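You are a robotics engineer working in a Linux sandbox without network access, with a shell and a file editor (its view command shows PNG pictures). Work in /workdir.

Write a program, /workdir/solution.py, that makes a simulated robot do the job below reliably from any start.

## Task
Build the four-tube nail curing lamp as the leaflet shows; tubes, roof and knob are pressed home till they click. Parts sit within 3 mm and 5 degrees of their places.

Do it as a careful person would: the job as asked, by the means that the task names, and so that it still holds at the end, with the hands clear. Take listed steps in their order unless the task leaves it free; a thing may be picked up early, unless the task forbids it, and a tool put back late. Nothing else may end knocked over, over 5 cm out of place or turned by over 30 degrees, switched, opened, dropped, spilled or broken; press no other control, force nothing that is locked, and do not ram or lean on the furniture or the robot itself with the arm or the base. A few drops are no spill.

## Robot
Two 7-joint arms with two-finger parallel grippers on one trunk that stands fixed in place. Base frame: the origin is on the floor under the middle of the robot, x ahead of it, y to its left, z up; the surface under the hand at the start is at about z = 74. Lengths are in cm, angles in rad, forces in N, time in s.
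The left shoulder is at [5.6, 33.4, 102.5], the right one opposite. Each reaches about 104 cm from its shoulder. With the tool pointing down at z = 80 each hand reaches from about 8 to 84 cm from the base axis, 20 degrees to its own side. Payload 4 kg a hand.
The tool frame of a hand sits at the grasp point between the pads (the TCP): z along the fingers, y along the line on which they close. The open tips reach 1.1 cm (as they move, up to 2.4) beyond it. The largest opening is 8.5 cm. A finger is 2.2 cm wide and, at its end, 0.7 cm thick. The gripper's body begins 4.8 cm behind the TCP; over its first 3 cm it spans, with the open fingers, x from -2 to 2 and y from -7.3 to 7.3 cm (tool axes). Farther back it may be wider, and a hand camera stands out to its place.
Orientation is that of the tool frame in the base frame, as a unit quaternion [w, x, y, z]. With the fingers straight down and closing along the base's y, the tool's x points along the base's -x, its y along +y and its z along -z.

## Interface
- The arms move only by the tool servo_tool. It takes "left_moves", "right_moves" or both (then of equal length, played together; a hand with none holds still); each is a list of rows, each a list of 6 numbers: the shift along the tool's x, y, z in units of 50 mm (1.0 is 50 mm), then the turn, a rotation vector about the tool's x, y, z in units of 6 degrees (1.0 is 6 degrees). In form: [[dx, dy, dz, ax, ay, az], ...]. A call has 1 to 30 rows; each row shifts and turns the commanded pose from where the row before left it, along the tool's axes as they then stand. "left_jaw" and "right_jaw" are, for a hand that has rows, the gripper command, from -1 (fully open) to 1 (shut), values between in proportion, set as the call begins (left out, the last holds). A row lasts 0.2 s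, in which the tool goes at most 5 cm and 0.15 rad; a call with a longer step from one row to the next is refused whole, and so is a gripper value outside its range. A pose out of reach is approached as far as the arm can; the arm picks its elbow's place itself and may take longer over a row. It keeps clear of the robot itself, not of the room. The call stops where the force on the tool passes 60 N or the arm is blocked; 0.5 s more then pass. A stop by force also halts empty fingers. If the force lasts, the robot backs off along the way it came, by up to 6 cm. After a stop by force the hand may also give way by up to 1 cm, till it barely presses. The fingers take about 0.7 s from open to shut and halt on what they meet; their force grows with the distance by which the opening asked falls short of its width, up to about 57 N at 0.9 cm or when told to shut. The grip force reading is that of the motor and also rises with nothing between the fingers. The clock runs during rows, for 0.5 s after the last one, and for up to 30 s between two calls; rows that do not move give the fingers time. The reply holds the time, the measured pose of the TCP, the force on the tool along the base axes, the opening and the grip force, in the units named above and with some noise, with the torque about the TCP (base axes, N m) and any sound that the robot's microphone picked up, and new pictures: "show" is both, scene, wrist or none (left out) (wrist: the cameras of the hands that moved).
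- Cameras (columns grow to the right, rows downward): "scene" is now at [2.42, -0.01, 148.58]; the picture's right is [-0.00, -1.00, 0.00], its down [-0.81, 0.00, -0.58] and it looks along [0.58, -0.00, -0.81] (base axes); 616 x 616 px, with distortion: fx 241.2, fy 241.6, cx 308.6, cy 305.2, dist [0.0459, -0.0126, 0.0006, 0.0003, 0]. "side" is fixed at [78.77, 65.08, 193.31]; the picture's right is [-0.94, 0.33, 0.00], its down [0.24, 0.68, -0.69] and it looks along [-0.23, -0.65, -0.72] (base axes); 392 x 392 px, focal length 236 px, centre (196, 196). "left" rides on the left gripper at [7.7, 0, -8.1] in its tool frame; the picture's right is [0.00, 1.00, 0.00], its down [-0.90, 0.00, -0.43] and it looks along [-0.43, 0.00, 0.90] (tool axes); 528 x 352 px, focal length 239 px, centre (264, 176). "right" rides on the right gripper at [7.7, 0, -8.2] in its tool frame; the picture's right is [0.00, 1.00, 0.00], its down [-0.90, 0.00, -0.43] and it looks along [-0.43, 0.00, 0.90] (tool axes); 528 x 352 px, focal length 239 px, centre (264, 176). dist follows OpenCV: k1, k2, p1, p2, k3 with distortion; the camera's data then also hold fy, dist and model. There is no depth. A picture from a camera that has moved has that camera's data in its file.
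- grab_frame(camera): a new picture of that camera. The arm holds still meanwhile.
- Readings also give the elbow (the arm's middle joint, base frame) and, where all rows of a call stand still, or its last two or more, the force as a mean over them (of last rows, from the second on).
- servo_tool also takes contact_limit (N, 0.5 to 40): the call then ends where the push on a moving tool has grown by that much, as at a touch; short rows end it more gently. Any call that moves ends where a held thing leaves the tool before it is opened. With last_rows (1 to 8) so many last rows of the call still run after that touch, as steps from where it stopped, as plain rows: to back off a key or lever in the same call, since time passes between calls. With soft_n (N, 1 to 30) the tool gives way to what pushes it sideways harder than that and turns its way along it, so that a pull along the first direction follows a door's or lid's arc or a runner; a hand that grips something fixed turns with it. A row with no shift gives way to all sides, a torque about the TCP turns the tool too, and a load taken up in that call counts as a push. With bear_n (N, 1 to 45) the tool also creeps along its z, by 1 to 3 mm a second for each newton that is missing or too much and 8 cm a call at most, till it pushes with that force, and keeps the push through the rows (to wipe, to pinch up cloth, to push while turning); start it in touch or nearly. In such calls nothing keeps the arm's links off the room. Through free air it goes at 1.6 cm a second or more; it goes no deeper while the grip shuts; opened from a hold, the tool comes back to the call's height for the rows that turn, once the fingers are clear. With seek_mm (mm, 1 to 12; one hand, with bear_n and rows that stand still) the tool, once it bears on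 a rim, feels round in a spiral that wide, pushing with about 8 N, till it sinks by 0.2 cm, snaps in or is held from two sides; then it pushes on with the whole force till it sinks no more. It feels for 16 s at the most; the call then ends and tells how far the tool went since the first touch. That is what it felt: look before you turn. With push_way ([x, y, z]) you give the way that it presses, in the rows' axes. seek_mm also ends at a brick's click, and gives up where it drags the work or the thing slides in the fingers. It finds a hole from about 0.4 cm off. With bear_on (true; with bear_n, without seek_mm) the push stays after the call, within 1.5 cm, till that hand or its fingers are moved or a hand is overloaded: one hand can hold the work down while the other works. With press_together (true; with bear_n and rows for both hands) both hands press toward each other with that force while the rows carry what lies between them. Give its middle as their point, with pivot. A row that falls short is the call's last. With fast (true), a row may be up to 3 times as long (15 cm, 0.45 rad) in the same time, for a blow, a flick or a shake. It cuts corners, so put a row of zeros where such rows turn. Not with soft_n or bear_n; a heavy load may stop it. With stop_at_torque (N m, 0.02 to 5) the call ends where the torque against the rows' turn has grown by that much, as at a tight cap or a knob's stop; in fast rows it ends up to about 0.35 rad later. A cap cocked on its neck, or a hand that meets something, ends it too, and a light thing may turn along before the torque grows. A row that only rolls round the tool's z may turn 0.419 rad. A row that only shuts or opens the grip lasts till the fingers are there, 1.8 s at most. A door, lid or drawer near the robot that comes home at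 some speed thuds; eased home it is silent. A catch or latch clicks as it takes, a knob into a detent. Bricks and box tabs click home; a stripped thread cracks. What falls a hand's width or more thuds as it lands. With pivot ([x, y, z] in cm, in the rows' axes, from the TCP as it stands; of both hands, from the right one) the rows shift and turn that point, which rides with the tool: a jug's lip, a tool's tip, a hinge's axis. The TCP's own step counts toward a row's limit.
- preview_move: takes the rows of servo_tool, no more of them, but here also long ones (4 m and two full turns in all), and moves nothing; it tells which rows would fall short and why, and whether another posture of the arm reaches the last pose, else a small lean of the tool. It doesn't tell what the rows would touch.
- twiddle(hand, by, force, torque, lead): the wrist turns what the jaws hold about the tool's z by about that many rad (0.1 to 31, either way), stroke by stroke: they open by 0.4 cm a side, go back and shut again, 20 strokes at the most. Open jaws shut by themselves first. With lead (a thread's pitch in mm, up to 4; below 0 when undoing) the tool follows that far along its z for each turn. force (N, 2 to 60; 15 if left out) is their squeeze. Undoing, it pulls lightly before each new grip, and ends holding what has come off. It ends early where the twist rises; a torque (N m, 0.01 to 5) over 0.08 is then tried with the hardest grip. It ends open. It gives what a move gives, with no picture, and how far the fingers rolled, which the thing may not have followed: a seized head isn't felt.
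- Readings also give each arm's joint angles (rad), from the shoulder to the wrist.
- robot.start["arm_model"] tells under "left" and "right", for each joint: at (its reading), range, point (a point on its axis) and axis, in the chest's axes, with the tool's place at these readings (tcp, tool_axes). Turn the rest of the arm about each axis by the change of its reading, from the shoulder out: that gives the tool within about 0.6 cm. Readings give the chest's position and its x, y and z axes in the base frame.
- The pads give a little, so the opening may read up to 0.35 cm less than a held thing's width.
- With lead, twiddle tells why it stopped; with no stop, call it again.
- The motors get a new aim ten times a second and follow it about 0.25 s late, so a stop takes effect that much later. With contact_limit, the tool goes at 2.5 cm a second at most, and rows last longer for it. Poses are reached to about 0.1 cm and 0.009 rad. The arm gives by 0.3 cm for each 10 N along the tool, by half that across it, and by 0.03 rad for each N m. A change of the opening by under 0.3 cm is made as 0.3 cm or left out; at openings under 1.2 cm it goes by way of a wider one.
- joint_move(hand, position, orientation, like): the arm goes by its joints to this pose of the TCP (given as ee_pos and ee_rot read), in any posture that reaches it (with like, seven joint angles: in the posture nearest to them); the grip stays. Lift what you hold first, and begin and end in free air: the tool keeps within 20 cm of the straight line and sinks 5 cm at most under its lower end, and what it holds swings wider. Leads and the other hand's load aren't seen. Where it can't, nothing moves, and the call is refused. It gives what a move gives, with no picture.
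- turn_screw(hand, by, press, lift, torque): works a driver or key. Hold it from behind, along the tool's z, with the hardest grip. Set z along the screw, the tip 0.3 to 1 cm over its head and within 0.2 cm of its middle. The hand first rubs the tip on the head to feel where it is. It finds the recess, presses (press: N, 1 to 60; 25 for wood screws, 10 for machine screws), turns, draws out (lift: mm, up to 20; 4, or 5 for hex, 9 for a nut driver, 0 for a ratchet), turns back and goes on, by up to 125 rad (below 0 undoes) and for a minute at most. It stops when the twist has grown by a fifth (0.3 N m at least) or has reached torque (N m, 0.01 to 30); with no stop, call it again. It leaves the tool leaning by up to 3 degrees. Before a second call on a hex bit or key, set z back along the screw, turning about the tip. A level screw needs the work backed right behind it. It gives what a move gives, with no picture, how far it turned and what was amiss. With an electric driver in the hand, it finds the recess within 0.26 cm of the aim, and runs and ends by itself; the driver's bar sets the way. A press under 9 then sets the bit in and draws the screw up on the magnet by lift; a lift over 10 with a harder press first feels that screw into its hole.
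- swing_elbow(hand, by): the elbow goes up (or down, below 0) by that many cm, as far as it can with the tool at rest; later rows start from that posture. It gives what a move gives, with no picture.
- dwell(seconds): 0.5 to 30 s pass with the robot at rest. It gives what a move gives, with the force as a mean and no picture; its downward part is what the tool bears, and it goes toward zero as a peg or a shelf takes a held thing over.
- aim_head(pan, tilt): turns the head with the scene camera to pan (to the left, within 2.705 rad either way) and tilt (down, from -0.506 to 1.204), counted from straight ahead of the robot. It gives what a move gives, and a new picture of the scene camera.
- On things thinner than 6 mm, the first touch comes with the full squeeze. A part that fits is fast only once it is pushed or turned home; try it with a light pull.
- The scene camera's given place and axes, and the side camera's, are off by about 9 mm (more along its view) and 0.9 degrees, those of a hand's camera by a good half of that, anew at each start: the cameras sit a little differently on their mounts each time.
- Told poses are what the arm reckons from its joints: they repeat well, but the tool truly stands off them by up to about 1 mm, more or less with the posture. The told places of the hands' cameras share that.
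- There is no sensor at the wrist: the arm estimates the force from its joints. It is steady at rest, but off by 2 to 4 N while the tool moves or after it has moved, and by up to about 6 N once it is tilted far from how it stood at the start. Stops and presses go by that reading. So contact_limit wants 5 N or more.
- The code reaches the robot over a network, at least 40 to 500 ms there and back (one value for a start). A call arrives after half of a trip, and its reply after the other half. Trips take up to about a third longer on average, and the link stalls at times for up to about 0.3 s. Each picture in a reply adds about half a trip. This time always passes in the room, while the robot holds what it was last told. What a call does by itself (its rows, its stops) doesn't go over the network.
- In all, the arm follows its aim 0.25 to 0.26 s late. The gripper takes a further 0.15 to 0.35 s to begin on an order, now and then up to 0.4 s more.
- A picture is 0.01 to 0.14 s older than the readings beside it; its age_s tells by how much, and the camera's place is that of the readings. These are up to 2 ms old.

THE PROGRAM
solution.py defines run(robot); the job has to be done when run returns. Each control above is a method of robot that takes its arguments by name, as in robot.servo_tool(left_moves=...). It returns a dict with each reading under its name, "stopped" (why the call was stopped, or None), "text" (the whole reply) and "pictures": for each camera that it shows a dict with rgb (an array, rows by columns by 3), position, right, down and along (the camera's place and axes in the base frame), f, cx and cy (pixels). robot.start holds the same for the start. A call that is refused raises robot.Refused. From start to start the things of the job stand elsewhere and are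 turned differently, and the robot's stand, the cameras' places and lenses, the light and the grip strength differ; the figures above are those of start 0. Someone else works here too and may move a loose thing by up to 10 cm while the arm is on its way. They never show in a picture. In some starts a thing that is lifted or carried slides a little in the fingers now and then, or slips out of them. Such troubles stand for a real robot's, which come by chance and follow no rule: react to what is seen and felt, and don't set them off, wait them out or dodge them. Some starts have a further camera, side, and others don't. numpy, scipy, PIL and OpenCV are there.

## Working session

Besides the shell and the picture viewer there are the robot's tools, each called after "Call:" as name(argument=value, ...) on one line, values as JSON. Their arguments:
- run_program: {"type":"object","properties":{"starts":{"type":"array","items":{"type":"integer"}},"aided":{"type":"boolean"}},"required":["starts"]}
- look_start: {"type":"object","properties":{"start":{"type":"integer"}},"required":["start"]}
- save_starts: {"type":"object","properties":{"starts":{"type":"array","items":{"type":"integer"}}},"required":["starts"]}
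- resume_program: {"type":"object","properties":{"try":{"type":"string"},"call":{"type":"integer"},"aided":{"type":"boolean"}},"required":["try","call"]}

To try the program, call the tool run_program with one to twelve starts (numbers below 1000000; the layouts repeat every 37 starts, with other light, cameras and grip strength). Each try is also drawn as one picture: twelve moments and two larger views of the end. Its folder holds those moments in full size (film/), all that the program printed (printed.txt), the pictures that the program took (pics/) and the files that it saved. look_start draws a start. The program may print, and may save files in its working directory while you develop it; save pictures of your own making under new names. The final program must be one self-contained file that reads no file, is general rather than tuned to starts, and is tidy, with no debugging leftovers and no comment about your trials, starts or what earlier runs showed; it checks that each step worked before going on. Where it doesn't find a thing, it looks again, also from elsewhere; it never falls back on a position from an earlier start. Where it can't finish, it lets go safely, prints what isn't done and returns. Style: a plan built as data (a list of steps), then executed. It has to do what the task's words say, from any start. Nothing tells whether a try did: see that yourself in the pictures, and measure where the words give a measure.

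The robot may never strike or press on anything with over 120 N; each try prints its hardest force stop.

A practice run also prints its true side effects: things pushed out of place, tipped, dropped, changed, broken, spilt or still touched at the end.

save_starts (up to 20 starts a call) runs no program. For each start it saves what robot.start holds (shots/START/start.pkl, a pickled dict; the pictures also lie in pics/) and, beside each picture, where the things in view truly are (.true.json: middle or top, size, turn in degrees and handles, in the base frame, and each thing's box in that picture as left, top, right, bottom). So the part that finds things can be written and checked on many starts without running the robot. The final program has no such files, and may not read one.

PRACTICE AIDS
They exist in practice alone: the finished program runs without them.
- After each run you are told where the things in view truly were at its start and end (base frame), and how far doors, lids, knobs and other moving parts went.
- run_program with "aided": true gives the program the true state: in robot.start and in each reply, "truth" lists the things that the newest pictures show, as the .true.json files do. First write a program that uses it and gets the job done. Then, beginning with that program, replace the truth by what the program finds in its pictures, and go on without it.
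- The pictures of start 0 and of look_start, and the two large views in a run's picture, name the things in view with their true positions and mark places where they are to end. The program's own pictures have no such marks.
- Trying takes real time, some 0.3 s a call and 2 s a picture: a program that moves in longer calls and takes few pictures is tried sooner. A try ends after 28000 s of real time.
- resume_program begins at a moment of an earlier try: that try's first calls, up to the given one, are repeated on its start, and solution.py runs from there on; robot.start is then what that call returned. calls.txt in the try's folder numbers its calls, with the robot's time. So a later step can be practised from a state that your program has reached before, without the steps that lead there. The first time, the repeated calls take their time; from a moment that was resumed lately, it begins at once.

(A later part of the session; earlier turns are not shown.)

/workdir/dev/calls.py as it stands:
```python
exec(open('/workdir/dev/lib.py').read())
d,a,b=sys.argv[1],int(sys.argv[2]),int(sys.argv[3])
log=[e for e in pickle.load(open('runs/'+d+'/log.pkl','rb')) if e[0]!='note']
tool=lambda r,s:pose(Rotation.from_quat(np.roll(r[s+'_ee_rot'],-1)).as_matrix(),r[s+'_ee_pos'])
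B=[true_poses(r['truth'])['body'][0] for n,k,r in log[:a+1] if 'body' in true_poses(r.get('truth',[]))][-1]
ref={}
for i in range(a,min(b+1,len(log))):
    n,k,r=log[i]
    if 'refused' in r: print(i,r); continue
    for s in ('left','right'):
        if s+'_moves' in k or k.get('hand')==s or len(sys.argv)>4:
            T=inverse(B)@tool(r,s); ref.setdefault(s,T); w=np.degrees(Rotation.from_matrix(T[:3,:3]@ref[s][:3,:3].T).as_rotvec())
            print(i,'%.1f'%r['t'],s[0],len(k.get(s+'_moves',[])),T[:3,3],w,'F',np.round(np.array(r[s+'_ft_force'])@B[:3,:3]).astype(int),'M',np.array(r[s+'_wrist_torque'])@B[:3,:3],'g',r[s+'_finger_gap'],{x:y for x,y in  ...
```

```bash
cd /workdir && sed -i "s/    if 'refused' in r: print(i,r); continue/    if 'refused' in r: print(i,r); continue\n    if 'left_ee_rot' not in r: continue/" dev/calls.py && python dev/calls.py 020_start4 1 9 all | cut -c1-200
```

```text
2 149.5 l 0 [-8.18  0.13  6.97] [ 0.00  0.00  0.00] F [ 0 -1  3] M [-0.19 -0.12 -0.13] g 3.2 {'bear_n': 45}  
2 149.5 r 5 [  0.33   9.46  11.75] [ 0.00  0.00  0.00] F [  2   0  45] M [ 0.13 -0.76  0.03] g 0.0 {'bear_n': 45}  
3 150.5 l 0 [-8.19  0.12  6.93] [ 0.00  0.11  0.02] F [ 0 -1  2] M [-0.12 -0.13 -0.12] g 3.2   
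3 150.5 r 2 [  0.30   9.12  11.79] [ 0.00  0.00  0.00] F [ 1 -1 46] M [ 0.15 -0.71 -0.03] g 0.0   
4 151.5 l 2 [-8.04  0.98  6.83] [ 0.00  0.11  0.02] F [ 0 -2  2] M [ 0.07 -0.12 -0.13] g 3.2   
4 151.5 r 0 [  0.30   9.13  11.79] [ 0.00  0.00  0.00] F [ 1 -1 46] M [ 0.16 -0.74 -0.01] g 0.0   
5 152.4 l 1 [-8.04  0.98  6.85] [ 0.11  0.11  0.02] F [ 0 -2  2] M [ 0.06 -0.11 -0.13] g 3.2   
5 152.4 r 0 [  0.30   9.13  11.79] [ 0.00  0.00  0.00] F [ 1 -1 46] M [ 0.15 -0.71 -0.02] g 0.0   
6 154.5 l 10 [-8.04  1.53  6.61] [-0.23  0.23  0.04] F [-1 -4  2] M [-0.19 -0.12 -0.23] g 3.2 {'contact_limit': 6} stopped in row 8 (left hand): the force on the tool changed  
6 154.5 r 0 [  0.28   9.30  11.84] [ 0.46  0.01  0.08] F [-2 -1  2] M [-0.17 -0.46 -0.03] g 0.0 {'contact_limit': 6} stopped in row 8 (left hand): the force on the tool changed  
7 156.4 l 6 [-8.02  2.11  6.69] [-0.34  0.23  0.04] F [-1 -7  2] M [ 0.04 -0.18 -0.03] g 3.2 {'bear_n': 11}  
7 156.4 r 0 [  0.36   9.42  11.84] [ 0.57  0.00 -0.04] F [-1  1  4] M [-0.16 -0.46 -0.08] g 0.0 {'bear_n': 11}  
9 158.9 l 5 [-8.06  0.17  6.84] [ 0.13  0.45  0.08] F [-1  0  1] M [ 0.03 -0.14 -0.17] g 3.2   
9 158.9 r 0 [  0.36   9.42  11.84] [ 0.57  0.00 -0.04] F [-1  1  4] M [-0.15 -0.51 -0.08] g 0.0   
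```

```bash
cd /workdir && wc -l src/*.py dev/*.py && cat src/10_geometry.py src/20_arm.py src/30_hand.py
```

```text
    84 src/10_geometry.py
   123 src/20_arm.py
   111 src/30_hand.py
    82 src/40_parts.py
   148 src/42_shapes.py
   169 src/44_fit.py
    96 src/46_find.py
    42 src/48_calibrate.py
   124 src/50_choose.py
   115 src/60_travel.py
   134 src/70_bench.py
   268 src/80_skills.py
    16 src/90_run.py
    48 dev/ba.py
    14 dev/calls.py
    28 dev/e1.py
    58 dev/explib.py
    21 dev/fit_body.py
    36 dev/fit_fingers.py
    22 dev/fit_parts.py
    43 dev/fit_parts2.py
    14 dev/layouts.py
    23 dev/leaf.py
    52 dev/lib.py
    16 dev/mont.py
    20 dev/plan_all.py
    21 dev/rec.py
    25 dev/rect.py
    40 dev/shapefit.py
    13 dev/t_cal.py
     9 dev/t_map.py
    17 dev/t_parts.py
    19 dev/t_wb.py
    17 dev/truth.py
     9 dev/v1.py
    54 dev/wrap.py
    25 dev/x1.py
    47 dev/x2.py
    29 dev/x3.py
    51 dev/x4.py
    50 dev/x5.py
    14 dev/x6.py
  2347 total
"""Build the four-tube nail curing lamp: pan, tubes, walls, roof, knob.

Lengths are in cm and poses are 4x4 matrices in the robot's base frame.
"""
import itertools
from dataclasses import dataclass
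from functools import cached_property

import cv2
import numpy as np
from scipy.spatial.transform import Rotation


class Trouble(Exception):
    """A step did not work out."""


# ---------------------------------------------------------------- geometry

UP = np.array([0.0, 0.0, 1.0])


def pose(rotation=np.eye(3), position=(0, 0, 0)):
    T = np.eye(4)
    T[:3, :3], T[:3, 3] = rotation, position
    return T


def shift(x, y, z):
    return pose(position=(x, y, z))


def turn(axis, degrees):
    return pose(Rotation.from_euler(axis, degrees, degrees=True).as_matrix())


def nudge(step):
    """Pose from a shift and a rotation vector."""
    return pose(cv2.Rodrigues(np.array(step[3:], float))[0], step[:3])


def inverse(T):
    return pose(T[:3, :3].T, -T[:3, :3].T @ T[:3, 3])


def apply(T, points):
    return np.asarray(points, float) @ T[:3, :3].T + T[:3, 3]


def moved(T, by):
    return pose(T[:3, :3], T[:3, 3] + by)


def raised(T, by):
    return moved(T, by * UP)


def difference(A, B):
    """Shift and rotation vector from one pose to another, along the first one's axes."""
    D = inverse(A) @ B
    return np.r_[D[:3, 3], Rotation.from_matrix(D[:3, :3]).as_rotvec()]


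def between(A, B, share):
    return A @ nudge(share * difference(A, B))


def apart(A, B):
    """Distance and angle (degrees) between two poses."""
    step = difference(A, B)
    return np.linalg.norm(step[:3]), np.degrees(np.linalg.norm(step[3:]))


def heading(vector):
    return np.degrees(np.arctan2(vector[1], vector[0]))


def tilt(T):
    return np.degrees(np.arccos(np.clip(T[2, 2], -1, 1)))


def unit(v):
    return v / np.maximum(np.linalg.norm(v, axis=-1, keepdims=True), 1e-9)


# ---------------------------------------------------------------- the arms

FULL_GAP = 8.53
GIVE = 0.03  # cm by which an arm yields to each newton
SWIVELS = np.radians(np.arange(-40, 81, 10))


def finger_reach(gap):
    """How far the fingertips stand beyond the TCP at this opening."""
    return np.sqrt(5.7 ** 2 - (gap / 2 - 0.7) ** 2) - 3.347


def hand_balls(gap):
    """Balls (x, y, z, radius) in the tool frame that cover gripper and camera."""
    half, tip = gap / 2, finger_reach(gap)
    finger = [(0, half + 0.5, tip - 1.2, 1.2), (0, half + 0.7, tip - 3.2, 1.4),
              (0, half + 1.2, tip - 5.4, 2.0), (0, 0.5 * half + 3.6, -6.3, 2.0)]
    mirrored = [(x, -y, z, r) for x, y, z, r in finger]
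    return np.array(finger + mirrored + [
        (0, 0, -9.5, 4.3), (0, 0, -14, 4.6), (0, 0, -19, 4.7), (0, 0, -25, 4.8),
        (7.9, 1.2, -9.8, 2.4), (7.9, -1.2, -9.8, 2.4), (5.5, 0, -12.5, 2.5)])


def placed_balls(T, balls):
    return np.c_[apply(T, balls[:, :3]), balls[:, 3]]


def clearance(balls, others):
    """Least gap between two sets of balls; the first may be a stack of sets."""
    gaps = np.linalg.norm(balls[..., :, None, :3] - others[:, :3], axis=-1)
    return (gaps - balls[..., :, None, 3] - others[:, 3]).min(axis=(-1, -2))


def zyz(R):
    """Euler angles about z, y, z of a stack of rotations, the middle one positive."""
    return np.stack([np.arctan2(R[:, 1, 2], R[:, 0, 2]), np.arccos(np.clip(R[:, 2, 2], -1, 1)),
                     np.arctan2(R[:, 2, 1], -R[:, 2, 0])], axis=1)


class Arm:
    """An arm as a ball shoulder, a hinge elbow and a ball wrist."""

    def __init__(self, model, chest):
        T, points, axes = np.eye(4), [], []
        for at, point, axis in zip(model["at"], np.array(model["point"]), np.array(model["axis"])):
            points.append(apply(T, point))
            axes.append(T[:3, :3] @ axis)
            R = cv2.Rodrigues(-at * unit(axis))[0]
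            T = T @ pose(R, point - R @ point)
        tool = T @ pose(np.array(model["tool_axes"]).T, model["tcp"])
        self.sign = np.sign(np.sum(axes, axis=1))
        self.range = np.array(model["range"])
        self.shoulder = chest + (*points[0][:2], points[1][2])
        self.upper = points[3][2] - points[1][2]
        self.fore = points[5][2] - points[3][2]
        self.palm = tool[2, 3] - points[5][2]
        self.flange = np.round(tool[:3, :3])

    def forward(self, q):
        """Elbow, wrist and tool pose at these joint angles."""
        a = q * self.sign
        upper = Rotation.from_euler("ZYZ", a[:3]).as_matrix()
        fore = upper @ Rotation.from_euler("Y", a[3]).as_matrix()
        R = fore @ Rotation.from_euler("ZYZ", a[4:]).as_matrix() @ self.flange
        elbow = self.shoulder + self.upper * upper[:, 2]
        wrist = elbow + self.fore * fore[:, 2]
        return elbow, wrist, pose(R, wrist + self.palm * R[:, 2])

    def link_balls(self, elbow, wrist):
        steps = np.linspace(0, 1, 6)[:, None]
        elbow, wrist = elbow[..., None, :], wrist[..., None, :]
        centres = np.concatenate([self.shoulder + steps[2:] * (elbow - self.shoulder),
                                  elbow + steps[1:] * (wrist - elbow)], axis=-2)
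        return np.concatenate([centres, np.full(centres.shape[:-1] + (1,), 6.0)], axis=-1)

    def eased(self, T):
        """The pose drawn in towards the shoulder until the arm has some stretch left."""
        out = T[:3, 3] - self.palm * T[:3, 2] - self.shoulder
        allowed = np.sqrt(max((self.upper + self.fore - 2.5) ** 2 - out[2] ** 2, 0))
        out[2] = 0
        return moved(T, -unit(out) * np.clip(np.linalg.norm(out) - allowed, 0, 14))

    def postures(self, T):
        """For each elbow swivel: joint angles, how awkward they are, and the links' balls."""
        wrist = T[:3, 3] - self.palm * T[:3, 2]
        span = np.linalg.norm(wrist - self.shoulder)
        slack = self.upper + self.fore - span
        if slack < 0.3 or span < 26:
            return None
        along = (wrist - self.shoulder) / span
        left = unit(np.cross(UP, along))
        foot = (self.upper ** 2 - self.fore ** 2 + span ** 2) / (2 * span)
        ring = (np.cos(SWIVELS)[:, None] * np.cross(along, left)
                + np.sin(SWIVELS)[:, None] * left * np.sign(self.shoulder[1]))
        elbow = self.shoulder + foot * along + np.sqrt(self.upper ** 2 - foot ** 2) * ring
        z1, z2 = unit(elbow - self.shoulder), unit(wrist - elbow)
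        hinge = unit(np.cross(z1, z2))
        upper = np.stack([np.cross(hinge, z1), hinge, z1], axis=2)
        fore = np.stack([np.cross(hinge, z2), hinge, z2], axis=2)
        q = self.sign * np.c_[zyz(upper), np.arccos(np.sum(z1 * z2, axis=1)),
                              zyz(fore.transpose(0, 2, 1) @ T[:3, :3] @ self.flange.T)]
        room = np.minimum(q - self.range[:, 0], self.range[:, 1] - q)
        room = np.minimum(np.delete(room, 3, axis=1).min(axis=1), np.abs(q[:, 5]) - 0.1)
        room = np.minimum(room, self.range[3, 1] + 0.1 - q[:, 3])
        cost = (0.6 * (SWIVELS - 0.35) ** 2 + 30 * np.maximum(0.35 - room, 0) ** 2
                + 0.25 * max(3 - slack, 0) ** 2 + np.where(room < 0.08, np.inf, 0))
        return q, cost, self.link_balls(elbow, wrist)

    def posture_for(self, poses, others=None):
        """Cost and joint angles of the easiest posture for a short path of tool poses."""
        options = [self.postures(T) for T in poses]
        if any(option is None for option in options):
            return np.inf, None
        cost = np.max([option[1] for option in options], axis=0)
        for (q0, _, _), (q1, _, _) in zip(options, options[1:]):
            cost[np.abs(q1 - q0).max(axis=1) > 2] = np.inf
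        if others is not None:
            gap = np.min([clearance(option[2], others) for option in options], axis=0)
            cost += 0.05 * np.maximum(8 - gap, 0) ** 2 + np.where(gap < 1.5, np.inf, 0)
        best = np.argmin(cost)
        return cost[best], options[0][0][best]



class Hand:
    """One arm with its gripper and camera. Both hands share one dict of readings."""

    def __init__(self, robot, name, readings):
        self.robot, self.name, self.readings = robot, name, readings
        self.arm = Arm(robot.start["arm_model"][name], np.array(robot.start["chest position"]))
        self.side = np.sign(self.arm.shoulder[1])
        self.other = self.load = None
        self.aim = self.tool  # the commanded pose, from which the next rows count
        picture = robot.start["pictures"][name]
        axes = np.array([picture["right"], picture["down"], picture["along"]]).T
        self.told_mount = inverse(self.tool) @ pose(Rotation.from_matrix(axes).as_matrix(), picture["position"])
        self.mount, self.sample = self.told_mount, picture
        self.balance = np.ones(3, np.float32)

    @property
    def tool(self):
        w, x, y, z = self.readings[self.name + "_ee_rot"]
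        return pose(Rotation.from_quat([x, y, z, w]).as_matrix(), self.readings[self.name + "_ee_pos"])

    @property
    def gap(self):
        return self.readings[self.name + "_finger_gap"]

    @property
    def force(self):
        return np.array(self.readings[self.name + "_ft_force"])

    @property
    def joints(self):
        return np.array(self.readings[self.name + "_joint angles"])

    def bulk(self, T):
        """Balls that cover the gripper and its load at a tool pose."""
        balls = placed_balls(T, hand_balls(self.gap))
        return np.r_[balls, placed_balls(T @ self.load.held, part_balls(self.load.step.kind))] if self.load else balls

    def balls(self):
        return np.r_[self.arm.link_balls(*self.arm.forward(self.joints)[:2]), self.bulk(self.tool)]

    def check_load(self):
        if self.load and self.gap < 0.4 * self.load.grip.width:
            self.load = None
            raise Trouble("it slipped out of the fingers")

    def follow(self, poses, gap=None, **options):
        """Send one row for each of up to 30 tool poses."""
        chain = [self.aim, *poses]
        steps = [difference(A, B) for A, B in zip(chain, poses)]
        rows = [[*(step[:3] / 5).tolist(), *(np.degrees(step[3:]) / 6).tolist()] for step in steps]
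        if gap is not None:
            options[self.name + "_jaw"] = float(np.clip(1 - 2 * gap / FULL_GAP, -1, 1))
        reply = self.robot.servo_tool(**{self.name + "_moves": rows}, **options)
        self.readings.update(reply)
        self.aim = chain[-1]
        if reply["stopped"]:
            line = [between(A, B, share) for A, B in zip(chain, poses) for share in np.linspace(0, 1, 11)]
            self.aim = min(line, key=lambda T: np.linalg.norm(difference(T, self.tool) * (1, 1, 1, 10, 10, 10)))
        self.check_load()
        return reply

    def move(self, target, stride=4.0, rest=0, **options):
        """Go straight to a tool pose, by rows of at most `stride`."""
        distance, angle = apart(self.aim, target)
        count = int(np.clip(np.ceil(max(distance / stride, angle / 7)), 1, 30 - rest))
        path = [between(self.aim, target, (row + 1) / count) for row in range(count)]
        return self.follow(path + [target] * rest, **options)

    def glide(self, target, **options):
        """A move through free air, which has to arrive."""
        stopped = self.move(target, **options)["stopped"]
        if stopped or apart(self.tool, target)[0] > 1:
            raise Trouble(f"the {self.name} hand did not get there ({stopped or 'out of reach'})")

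    def move_by(self, way, **options):
        return self.move(moved(self.aim, way), **options)

    def rest(self, rows=3, **options):
        return self.follow([self.aim] * rows, **options)

    def press(self, way, force, rows=4, **options):
        """Bear along a way in the base frame. The aim then lies beyond the tool by as much as the arm gives."""
        reply = self.rest(rows, bear_n=force, push_way=(self.aim[:3, :3].T @ way).tolist(), **options)
        self.aim = moved(self.aim, way * (way @ (self.tool[:3, 3] - self.aim[:3, 3]) + GIVE * force))
        return reply

    def ease(self, way):
        """Stop pushing along a way."""
        self.move_by(way * (way @ (self.tool[:3, 3] - self.aim[:3, 3])), stride=0.5)

    def reset_aim(self):
        """In free air: give up an aim that the arm plainly does not stand at."""
        distance, angle = apart(self.aim, self.tool)
        if distance > 0.2 or angle > 0.7:
            self.aim = self.tool

    def swing(self, target, joints):
        x, y, z, w = Rotation.from_matrix(target[:3, :3]).as_quat().tolist()
        reply = self.robot.joint_move(hand=self.name, position=target[:3, 3].tolist(),
                                      orientation=[w, x, y, z], like=joints.tolist())
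        self.readings.update(reply)
        self.aim = self.tool if reply["stopped"] else target
        self.check_load()
        if reply["stopped"]:
            raise Trouble(f"the {self.name} arm was stopped ({reply['stopped']})")

    def look(self, **options):
        picture = self.rest(1, show="wrist", **options)["pictures"][self.name]
        return View(self, picture, self.tool, self.gap)
```

```bash
cd /workdir && cat src/40_parts.py src/42_shapes.py src/44_fit.py
```

```text
# ---------------------------------------------------------------- the lamp and its parts
# The body's frame lies under the middle of its base plate, y towards the socket housing.
# Every part's frame is parallel to it once the part is in its place.

FLOOR, HOUSING_FACE, HOUSING_BACK, HOUSING_TOP = 1.1, 5.0, 10.5, 9.2
SHAFT = (7.0, 7.75)

# Opposite corners of each part's bounding box.
BOUNDS = {"pan": ((-9.5, -6.7, 0), (9.5, 6.7, 1.6)), "tube": ((-1.6, -7.75, -1), (1.6, 7.75, 1)),
          "wall": ((-0.2, -7.25, 0), (0.2, 7.25, 7.7)), "roof": ((-11.9, -6.95, 0), (11.9, 6.95, 2.8)),
          "knob": ((-1.1, -1.1, 0), (1.1, 1.1, 1.6)), "body": ((-12.2, -10.5, 0), (12.2, 10.5, HOUSING_TOP))}


def part_balls(kind):
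    low, high = np.array(BOUNDS[kind])
    axes = [np.linspace(a, b, 2 + int((b - a) / 5)) for a, b in zip(low, high)]
    return np.array([(*point, 0.1) for point in itertools.product(*axes)])


@dataclass
class Grip:
    """A way to hold a part: the tool's pose in the part's frame."""
    tool: np.ndarray
    width: float
    opening: float
    cost: float
    twist: float = 0.0  # degrees by which the jaws may stand askew while they take the part


def grip(spot, facing, lean, width, opening, cost=0.0, twist=0.0):
    """Fingertips reach down to `spot`; the camera stands towards `facing`, and the wrist leans that way."""
    lift = 1.1 * abs(np.sin(np.radians(lean)))
    tool = (raised(shift(*spot), lift) @ turn("z", facing) @ turn("y", lean) @ turn("x", 180)
            @ shift(0, 0, -finger_reach(width)))
    return Grip(tool, width, opening, cost + 0.1 * twist ** 2, twist)


GRIPS = {
    "pan": [grip((0, -6.5, 0.45), facing, lean, 0.4, 2.6, (lean / 10) ** 2)
            for facing in (0, 180) for lean in (-15, 0, 15)],
    "tube": [grip((0, 5.1, -0.8), -90, lean, 3.2, 4.3, ((lean - 20) / 12) ** 2)
             for lean in (5, 10, 15, 20, 25, 30, 35)],
    "wall": [grip((0, 0, 5.6), facing, lean, 0.4, 2.2, (lean / 20) ** 2, twist)
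             for facing in (90, -90) for lean in (-30, -20, -10, 0, 10, 20, 25)
             for twist in (0, -3, 3, -6, 6, -8, 8)],
    "roof": [grip((0, 0, 1.4), facing, lean, 1.4, 4.0, (lean / 10) ** 2, twist)
             for facing in (0, 180) for lean in (-20, -10, 0, 10, 20) for twist in (0, -4, 4)]
            + [grip((0, 0, 1.4), facing, lean, 7.0, FULL_GAP, 2 + (lean / 10) ** 2)
               for facing in (90, -90) for lean in (-20, -10, 0, 10, 20)],
    "knob": [grip((0, 0, 0.25), facing, lean, 2.2, 4.5, (lean / 14) ** 2 + 0.3 * (lean < 0))
             for facing in range(0, 360, 15) for lean in (-25, -15, 0, 10, 20, 25, 30)],
}

# Turns about the upright that leave a part looking the same.
SYMMETRY = {"pan": (0,), "tube": (0,), "wall": (0, 180), "roof": (0, 180), "knob": range(0, 360, 15)}

# From above its place a part comes down to this point (body frame, from its place) and then goes straight in.
LEAD_IN = {"pan": (0, -0.6, 2.5), "tube": (0, -2.3, 0), "wall": (0, 0, 2.0),
           "roof": (0, -0.1, 2.0), "knob": (0, 0, 2.0)}
RISE = {"pan": 9, "tube": 8, "wall": 9, "roof": 3, "knob": 3}


@dataclass
class Step:
    name: str
    kind: str
    seat: np.ndarray


PLAN = [
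    Step("mirror pan", "pan", shift(0, -1.7, FLOOR)),
    Step("lower left tube", "tube", shift(-8.1, -1.55, 5.2)),
    Step("lower right tube", "tube", shift(8.1, -1.55, 5.2)),
    Step("upper left tube", "tube", shift(-2.7, -1.55, 7.2)),
    Step("upper right tube", "tube", shift(2.7, -1.55, 7.2)),
    Step("left wall", "wall", shift(-11.2, -2.6, FLOOR)),
    Step("right wall", "wall", shift(11.2, -2.6, FLOOR)),
    Step("roof", "roof", shift(0, -2.1, 8.0)),
    Step("timer knob", "knob", shift(*SHAFT, HOUSING_TOP)),
]


# ---------------------------------------------------------------- outlines of the things
# An edge runs from a to b between two faces. Its cue names what sets the inner side apart.

ANY, DARK, PINK, PURPLE, GOLD = range(5)


def edge(a, b, normal, other, cue, radius=0.0, outward=None):
    outward = np.add(normal, other) if outward is None else outward
    return [(np.array(a, float), np.array(b, float), normal, other, outward, cue, radius)]


def block(low, high, cue, radius=0.0, without=()):
    """Edges of a box, apart from those of the faces named in `without`, such as "-z"."""
    edges, bounds = [], np.array([low, high], float)
    for along in range(3):
        i, j = (along + 1) % 3, (along + 2) % 3
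        for si, sj in itertools.product((0, 1), repeat=2):
            if {"-+"[si] + "xyz"[i], "-+"[sj] + "xyz"[j]} & set(without):
                continue
            ends = bounds + np.eye(3)[along] * [[radius], [-radius]]
            ends[:, i], ends[:, j] = bounds[si, i], bounds[sj, j]
            edges += edge(*ends, np.eye(3)[i] * (2 * si - 1), np.eye(3)[j] * (2 * sj - 1), cue, radius)
    return edges


def patch(centre, half_a, half_b, cue):
    """Edges of a flat mark that faces towards half_a x half_b."""
    centre, half_a, half_b = np.array([centre, half_a, half_b], float)
    normal = unit(np.cross(half_a, half_b))
    return [e for out, along in ((half_a, half_b), (-half_a, half_b), (half_b, half_a), (-half_b, half_a))
            for e in edge(centre + out - along, centre + out + along, normal, normal, cue, outward=out)]


def rod(a, b, radius, cue):
    """The two contours of a cylinder."""
    none = np.zeros(3)
    return edge(a, b, none, none, cue, radius) + edge(b, a, none, none, cue, radius)


def rim(z, radius, facing, cue):
    angles = np.linspace(0, 2 * np.pi, 25)
    ring = np.c_[np.cos(angles), np.sin(angles), np.zeros(25)]
    return [e for a, b in zip(ring, ring[1:])
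            for e in edge(radius * a + z * UP, radius * b + z * UP, facing * UP, unit(a + b), cue)]


class Shape:
    """Points along a thing's edges, and the boxes with which it hides what lies behind it."""

    def __init__(self, edges, boxes=(), spacing=0.5):
        rows = []
        for index, (a, b, normal, other, outward, cue, radius) in enumerate(edges):
            count = max(1, int(np.linalg.norm(b - a) / spacing))
            for share in (np.arange(count) + 0.5) / count:
                rows.append([*(a + share * (b - a)), *unit(b - a), *normal, *other, *outward, cue, radius, index])
        rows = np.array(rows)
        self.point, self.tangent, self.normal, self.other, self.outward = np.split(rows[:, :15], 5, axis=1)
        self.cue, self.radius, self.index = rows[:, 15].astype(int), rows[:, 16], rows[:, 17].astype(int)
        self.boxes = np.array(boxes, float).reshape(-1, 2, 3)


def both_sides(low, high):
    return [(low, high), ((-high[0], *low[1:]), (-low[0], *high[1:]))]


def body_shape():
    plate = ((-12.2, -10.5, 0), (12.2, 10.5, 0.9))
    housing = ((-12.2, HOUSING_FACE, FLOOR), (12.2, HOUSING_BACK, HOUSING_TOP))
    tracks = both_sides((10.65, -10.25, FLOOR), (11.77, HOUSING_FACE, 2.3))
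    edges = block(*plate, ANY, without=["-z"]) + block(*housing, ANY, 0.3, ["-z"])
    for track in tracks:
        edges += block(*track, ANY, without=["-z", "+y"])
    for x in (-11.2, 11.2):
        edges += patch((x, -2.6, 2.3), (0.235, 0, 0), (0, 7.3, 0), DARK)
    for step in PLAN:
        if step.kind == "tube":
            edges += patch((step.seat[0, 3], HOUSING_FACE, step.seat[2, 3]), (1.35, 0, 0), (0, 0, 0.45), DARK)
    edges += rod((*SHAFT, HOUSING_TOP), (*SHAFT, HOUSING_TOP + 1), 0.3, DARK)
    return Shape(edges, [plate, housing] + tracks, 0.6)


def pan_shape():
    plate, lip = ((-9.52, -6.3, 0), (9.52, 6.72, 0.22)), ((-9.45, -6.71, 0), (9.45, -6.31, 1.55))
    return Shape(block(*plate, ANY, without=["-z", "-y"]) + block(*lip, PINK), [plate, lip])


def tube_shape():
    base, post = ((-1.55, 3.85, -0.9), (1.55, 6.53, 0.9)), ((-0.57, 6.53, -0.36), (0.57, 7.75, 0.36))
    glass = ((-1.1, -7.6, -0.4), (1.1, 3.85, 0.4))
    edges = block(*base, PURPLE, 0.08) + block(*post, PURPLE, without=["-y"])
    for x in (-0.71, 0.71):
        edges += rod((x, -7.2, 0), (x, 3.7, 0), 0.59, ANY)
    return Shape(edges, [base, post, glass], 0.35)


def wall_shape():
    sheet = ((-0.19, -7.21, 0), (0.19, 7.21, 7.66))
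    edges = block(*sheet, PINK, without=["-z"])
    for x in (-0.22, 0.22):
        face = (np.sign(x), 0, 0)
        edges += edge((x, -6.59, 7), (x, 6.59, 7), face, face, PINK, outward=-UP)
        for y in (-6.59, 6.59):
            edges += edge((x, y, 1.5), (x, y, 7), face, face, PINK, outward=(0, -y, 0))
    return Shape(edges, [sheet], 0.35)


def roof_shape():
    sheet, handle = ((-11.89, -6.95, 0.9), (11.89, 6.95, 1.17)), ((-3.45, -0.68, 1.17), (3.45, 0.68, 2.72))
    return Shape(block(*sheet, PINK, without=["-z"]) + block(*handle, ANY, without=["-z"]), [sheet, handle])


def knob_shape():
    edges = rod((0, 0, 0.1), (0, 0, 1.5), 1.14, GOLD) + rim(1.57, 1.08, 1, GOLD) + rim(0.05, 1.1, -1, GOLD)
    return Shape(edges, spacing=0.2)


# Outline of a fully open finger as the hand's camera sees it, in the tool frame.
FINGER_OUTLINE = [
    [(-1.1, 4.27, -2.6), (-1.1, 4.27, 0.4)], [(-0.9, 4.27, 1.08), (0.9, 4.27, 1.08)],
    [(1.1, 4.33, 0.76), (1.1, 4.9, 0.76)], [(1.1, 4.9, 0.65), (1.1, 4.9, 0.1)],
    [(0.7, 5.59, -1.5), (0.7, 5.6, -2.5)]]


def finger_shape():
    edges, eye = [], np.array([7.7, 0, -8.1])
    for side in (1, -1):
        for a, b in np.array(FINGER_OUTLINE) * (1, side, 1):
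            edges += edge(a, b, eye - a, a - eye, DARK, outward=side * np.cross(eye - a, b - a))
    return Shape(edges, spacing=0.14)


def finger_boxes(gap):
    half, tip = gap / 2, finger_reach(gap)
    boxes = [((-1.2, half - 0.02, tip - 3.8), (1.2, half + 0.8, tip)),
             ((-1.2, half + 0.7, tip - 3.8), (1.2, half + 1.6, tip - 0.8)),
             ((-2.1, half + 0.1, -9), (2.1, half + 5, tip - 3.5)),
             ((-2.1, 0, -9), (2.1, half + 0.1, tip - 5.2))]
    return np.array(boxes + [((low[0], -high[1], low[2]), (high[0], -low[1], high[2])) for low, high in boxes])


def gripper_boxes(gap):
    return np.r_[finger_boxes(gap), [((-4.5, -4.5, -35), (4.5, 4.5, -8)), ((4, -3.5, -14), (10.3, 3.5, -7.5))]]


SHAPES = {"body": body_shape(), "pan": pan_shape(), "tube": tube_shape(), "wall": wall_shape(),
          "roof": roof_shape(), "knob": knob_shape(), "fingers": finger_shape()}


# ---------------------------------------------------------------- fitting outlines to pictures

class View:
    """A picture from a hand's camera, with the tool pose at which it was taken."""

    def __init__(self, hand, picture, tool, gap):
        self.hand, self.tool, self.gap = hand, tool, gap
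        self.raw = picture["rgb"]
        self.screens = [(tool, finger_boxes(gap)), (hand.other.tool, gripper_boxes(hand.other.gap))]
        self.focal = picture["f"]
        self.centre = np.array([picture["cx"], picture["cy"]]) - 0.5

    @property
    def camera(self):
        return self.tool @ self.hand.mount

    def pixels(self, seen):
        """Pixel positions of points given in the camera's frame."""
        return seen[..., :2] / np.maximum(seen[..., 2:], 0.5) * self.focal + self.centre

    def inside(self, pixels, margin=3):
        return np.all((pixels > margin) & (pixels < np.array(self.raw.shape[1::-1]) - 1 - margin), axis=-1)

    def colours(self, pixels):
        """White-balanced colours at a two-dimensional array of pixel positions."""
        found = cv2.remap(self.exact, pixels.astype(np.float32), None, cv2.INTER_LINEAR, borderMode=cv2.BORDER_REPLICATE)
        return found * self.hand.balance

    @cached_property
    def exact(self):
        return self.raw.astype(np.float32)

    @cached_property
    def classes(self):
        return colour_classes(self)

    def from_above(self, points):
        """The colour classes at a grid of points in the room."""
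        seen = apply(inverse(self.camera), points)
        pixels = self.pixels(seen).astype(np.float32)
        return np.array([cv2.remap(layer, pixels, None, cv2.INTER_LINEAR) for layer in self.classes]) * (seen[..., 2] > 1)


def cue_levels(rgb):
    """For each cue, a level that is higher on the thing than round it."""
    r, g, b = np.moveaxis(np.log(rgb + 12), -1, 0)
    return np.stack([0 * r, -g, np.minimum(r - g, 2 * (b - g) + 0.2), np.minimum(b - g, 4 * (r - g) + 0.2), r - b])


def hidden(eye, points, boxes):
    """Which points are screened from the eye by any of the boxes."""
    if not len(boxes):
        return np.zeros(len(points), bool)
    ray = points - eye
    ray[np.abs(ray) < 1e-9] = 1e-9
    a, b = (boxes[:, 0, None] + 0.02 - eye) / ray, (boxes[:, 1, None] - 0.02 - eye) / ray
    enter, leave = np.minimum(a, b).max(axis=-1), np.maximum(a, b).min(axis=-1)
    return ((enter < leave) & (leave > 0) & (enter < 1 - 0.12 / np.linalg.norm(ray, axis=-1))).any(axis=0)


def visible_outline(shape, T, view, screens):
    """The edge points that a view should show: position, tangent, outward way, cue, sample number."""
    eye = apply(inverse(T), view.camera[:3, 3])
    sight = unit(eye - shape.point)
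    facing = np.stack([np.sum(shape.normal * sight, axis=1), np.sum(shape.other * sight, axis=1)])
    is_rod = ~shape.normal.any(axis=1)
    crease = (facing.min(axis=0) > 0.02) & np.any(shape.normal != shape.other, axis=1)
    across = unit(np.cross(shape.tangent, sight))
    across *= np.where(np.sum(across * shape.outward, axis=1) < 0, -1, 1)[:, None]
    bulge = np.where(crease[:, None], unit(shape.outward), across)
    point = shape.point + shape.radius[:, None] * (bulge - shape.normal - shape.other)
    keep = np.flatnonzero(is_rod | (facing.max(axis=0) > 0.02))
    keep = keep[view.inside(view.pixels(apply(inverse(view.camera) @ T, point[keep])))]
    keep = keep[~hidden(eye, (shape.point + shape.radius[:, None] * across * is_rod[:, None])[keep], shape.boxes)]
    for frame, boxes in screens:
        keep = keep[~hidden(apply(inverse(frame) @ T, eye), apply(inverse(frame) @ T, point[keep]), boxes)]
    return point[keep], shape.tangent[keep], across[keep], np.where(crease, ANY, shape.cue)[keep], keep


def seek_edges(view, to_camera, outline, spread):
    """Look across each edge point for the edge: offsets in pixels, weights, and the offsets' derivatives."""
    point, tangent, across, cue, _ = outline
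    seen = apply(to_camera, point)
    pixel = view.pixels(seen)
    along = unit(view.pixels(apply(to_camera, point + 0.05 * tangent)) - pixel)
    normal = along[:, ::-1] * (1, -1)
    normal *= np.sign(np.sum(normal * (view.pixels(apply(to_camera, point + 0.05 * across)) - pixel), axis=1))[:, None]
    steps = np.arange(-np.ceil(2.2 * spread) - 3, np.ceil(2.2 * spread) + 3.1)
    line = pixel[:, None] + steps[:, None] * normal[:, None]
    profile = sum(view.colours(line + side * along[:, None]) for side in (-1.2, 0, 1.2)) / 3
    slope = np.linalg.norm(profile[:, 2:] - profile[:, :-2], axis=-1) / 3.5
    before, strength, after = slope[:, :-2], slope[:, 1:-1], slope[:, 2:]
    level = cue_levels(profile)[cue, np.arange(len(cue))]
    fits = (cue[:, None] == ANY) | (level[:, :-4] + level[:, 1:-3] - level[:, 3:-1] - level[:, 4:] > 0.04)
    peak = (strength >= before) & (strength > after) & (strength > 1.8) & fits
    offset = steps[2:-2] + 0.5 * (after - before) / np.maximum(2 * strength - before - after, 1e-3)
    weight = peak * strength / (strength + 6)
    pick = np.arange(len(cue)), np.argmax(weight * np.exp(-0.5 * (steps[2:-2] / spread) ** 2), axis=1)
    gradient = np.c_[normal, -np.sum(normal * seen[:, :2], axis=1) / seen[:, 2]] * view.focal / seen[:, 2:]
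    by_camera = -np.c_[gradient, np.cross(seen, gradient)]
    gradient = gradient @ to_camera[:3, :3]
    return np.where(peak[pick], offset[pick], 99), weight[pick], np.c_[gradient, np.cross(point, gradient)], by_camera


def leeway(*values):
    """Standard deviations of a pose: three in cm, then three in degrees."""
    return np.r_[values[:3], np.radians(values[3:])] + 1e-6


@dataclass
class Fit:
    pose: np.ndarray
    support: float  # share of the expected edge points that were found
    count: int
    doubt: np.ndarray  # standard deviations of the pose


PIXEL_NOISE = 1.2  # generous, as the errors along one edge go together


def edge_equations(shape, T, view, screens, spread):
    """Weighted edge offsets of one view with their derivatives by the thing's and the camera's pose."""
    if shape is not SHAPES["fingers"]:
        screens = [*screens, *view.screens]
    outline = visible_outline(shape, T, view, screens)
    if not len(outline[0]):
        return np.zeros(0), np.zeros((0, 6)), np.zeros((0, 6)), np.zeros(0)
    offset, weight, by_thing, by_camera = seek_edges(view, inverse(view.camera) @ T, outline, spread)
    root = np.sqrt(weight / (1 + (offset / (0.6 * spread)) ** 2) ** 2) / PIXEL_NOISE
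    found = np.minimum(2.5 * weight, 1) * np.exp(-0.5 * (offset / 0.9) ** 2)
    return offset * root, by_thing * root[:, None], by_camera * root[:, None], found


def narrowing(spread):
    return np.r_[np.geomspace(spread, 1.2, 7), 1.2, 1.2]


def fit(shape, guess, views, sigma, screens=(), spread=5.0, pivot=np.eye(4)):
    """Refine a pose until the thing's edges lie on those in the pictures.

    `sigma` ties it to the guess, along the axes of `pivot` (a frame that rides on the thing)."""
    R, t = pivot[:3, :3], pivot[:3, 3]
    to_pivot = np.block([[R, np.cross(t, R.T).T], [np.zeros((3, 3)), R]])
    T = guess
    for spread in narrowing(spread):
        parts = [edge_equations(shape, T, view, screens, spread) for view in views]
        offset, J, _, found = (np.concatenate(column) for column in zip(*parts))
        J = J @ to_pivot
        information = J.T @ J + np.diag(sigma ** -2)
        step = np.linalg.solve(information, J.T @ offset - difference(guess @ pivot, T @ pivot) / sigma ** 2)
        T = T @ pivot @ nudge(step) @ inverse(pivot)
    return Fit(T, found.sum() / max(len(found), 12), len(found), np.sqrt(np.diag(np.linalg.inv(information))))


def best_fit(shape, guess, views, sigma, screens=(), spread=5.0, pivot=np.eye(4), starts=()):
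    """As `fit`, but where the edges match poorly it starts afresh from poses round the guess."""
    best = fit(shape, guess, views, sigma, screens, spread, pivot)
    for start in starts:
        if best.support > 0.82:
            break
        other = fit(shape, guess @ pivot @ start @ inverse(pivot), views, sigma, screens, spread, pivot)
        if other.support > best.support + 0.04:
            best = other
    return best


def around(*steps):
    return [shift(x * step, y * step, 0) for step in steps for x, y in ((1, 0), (-1, 0), (0, 1), (0, -1))]
```

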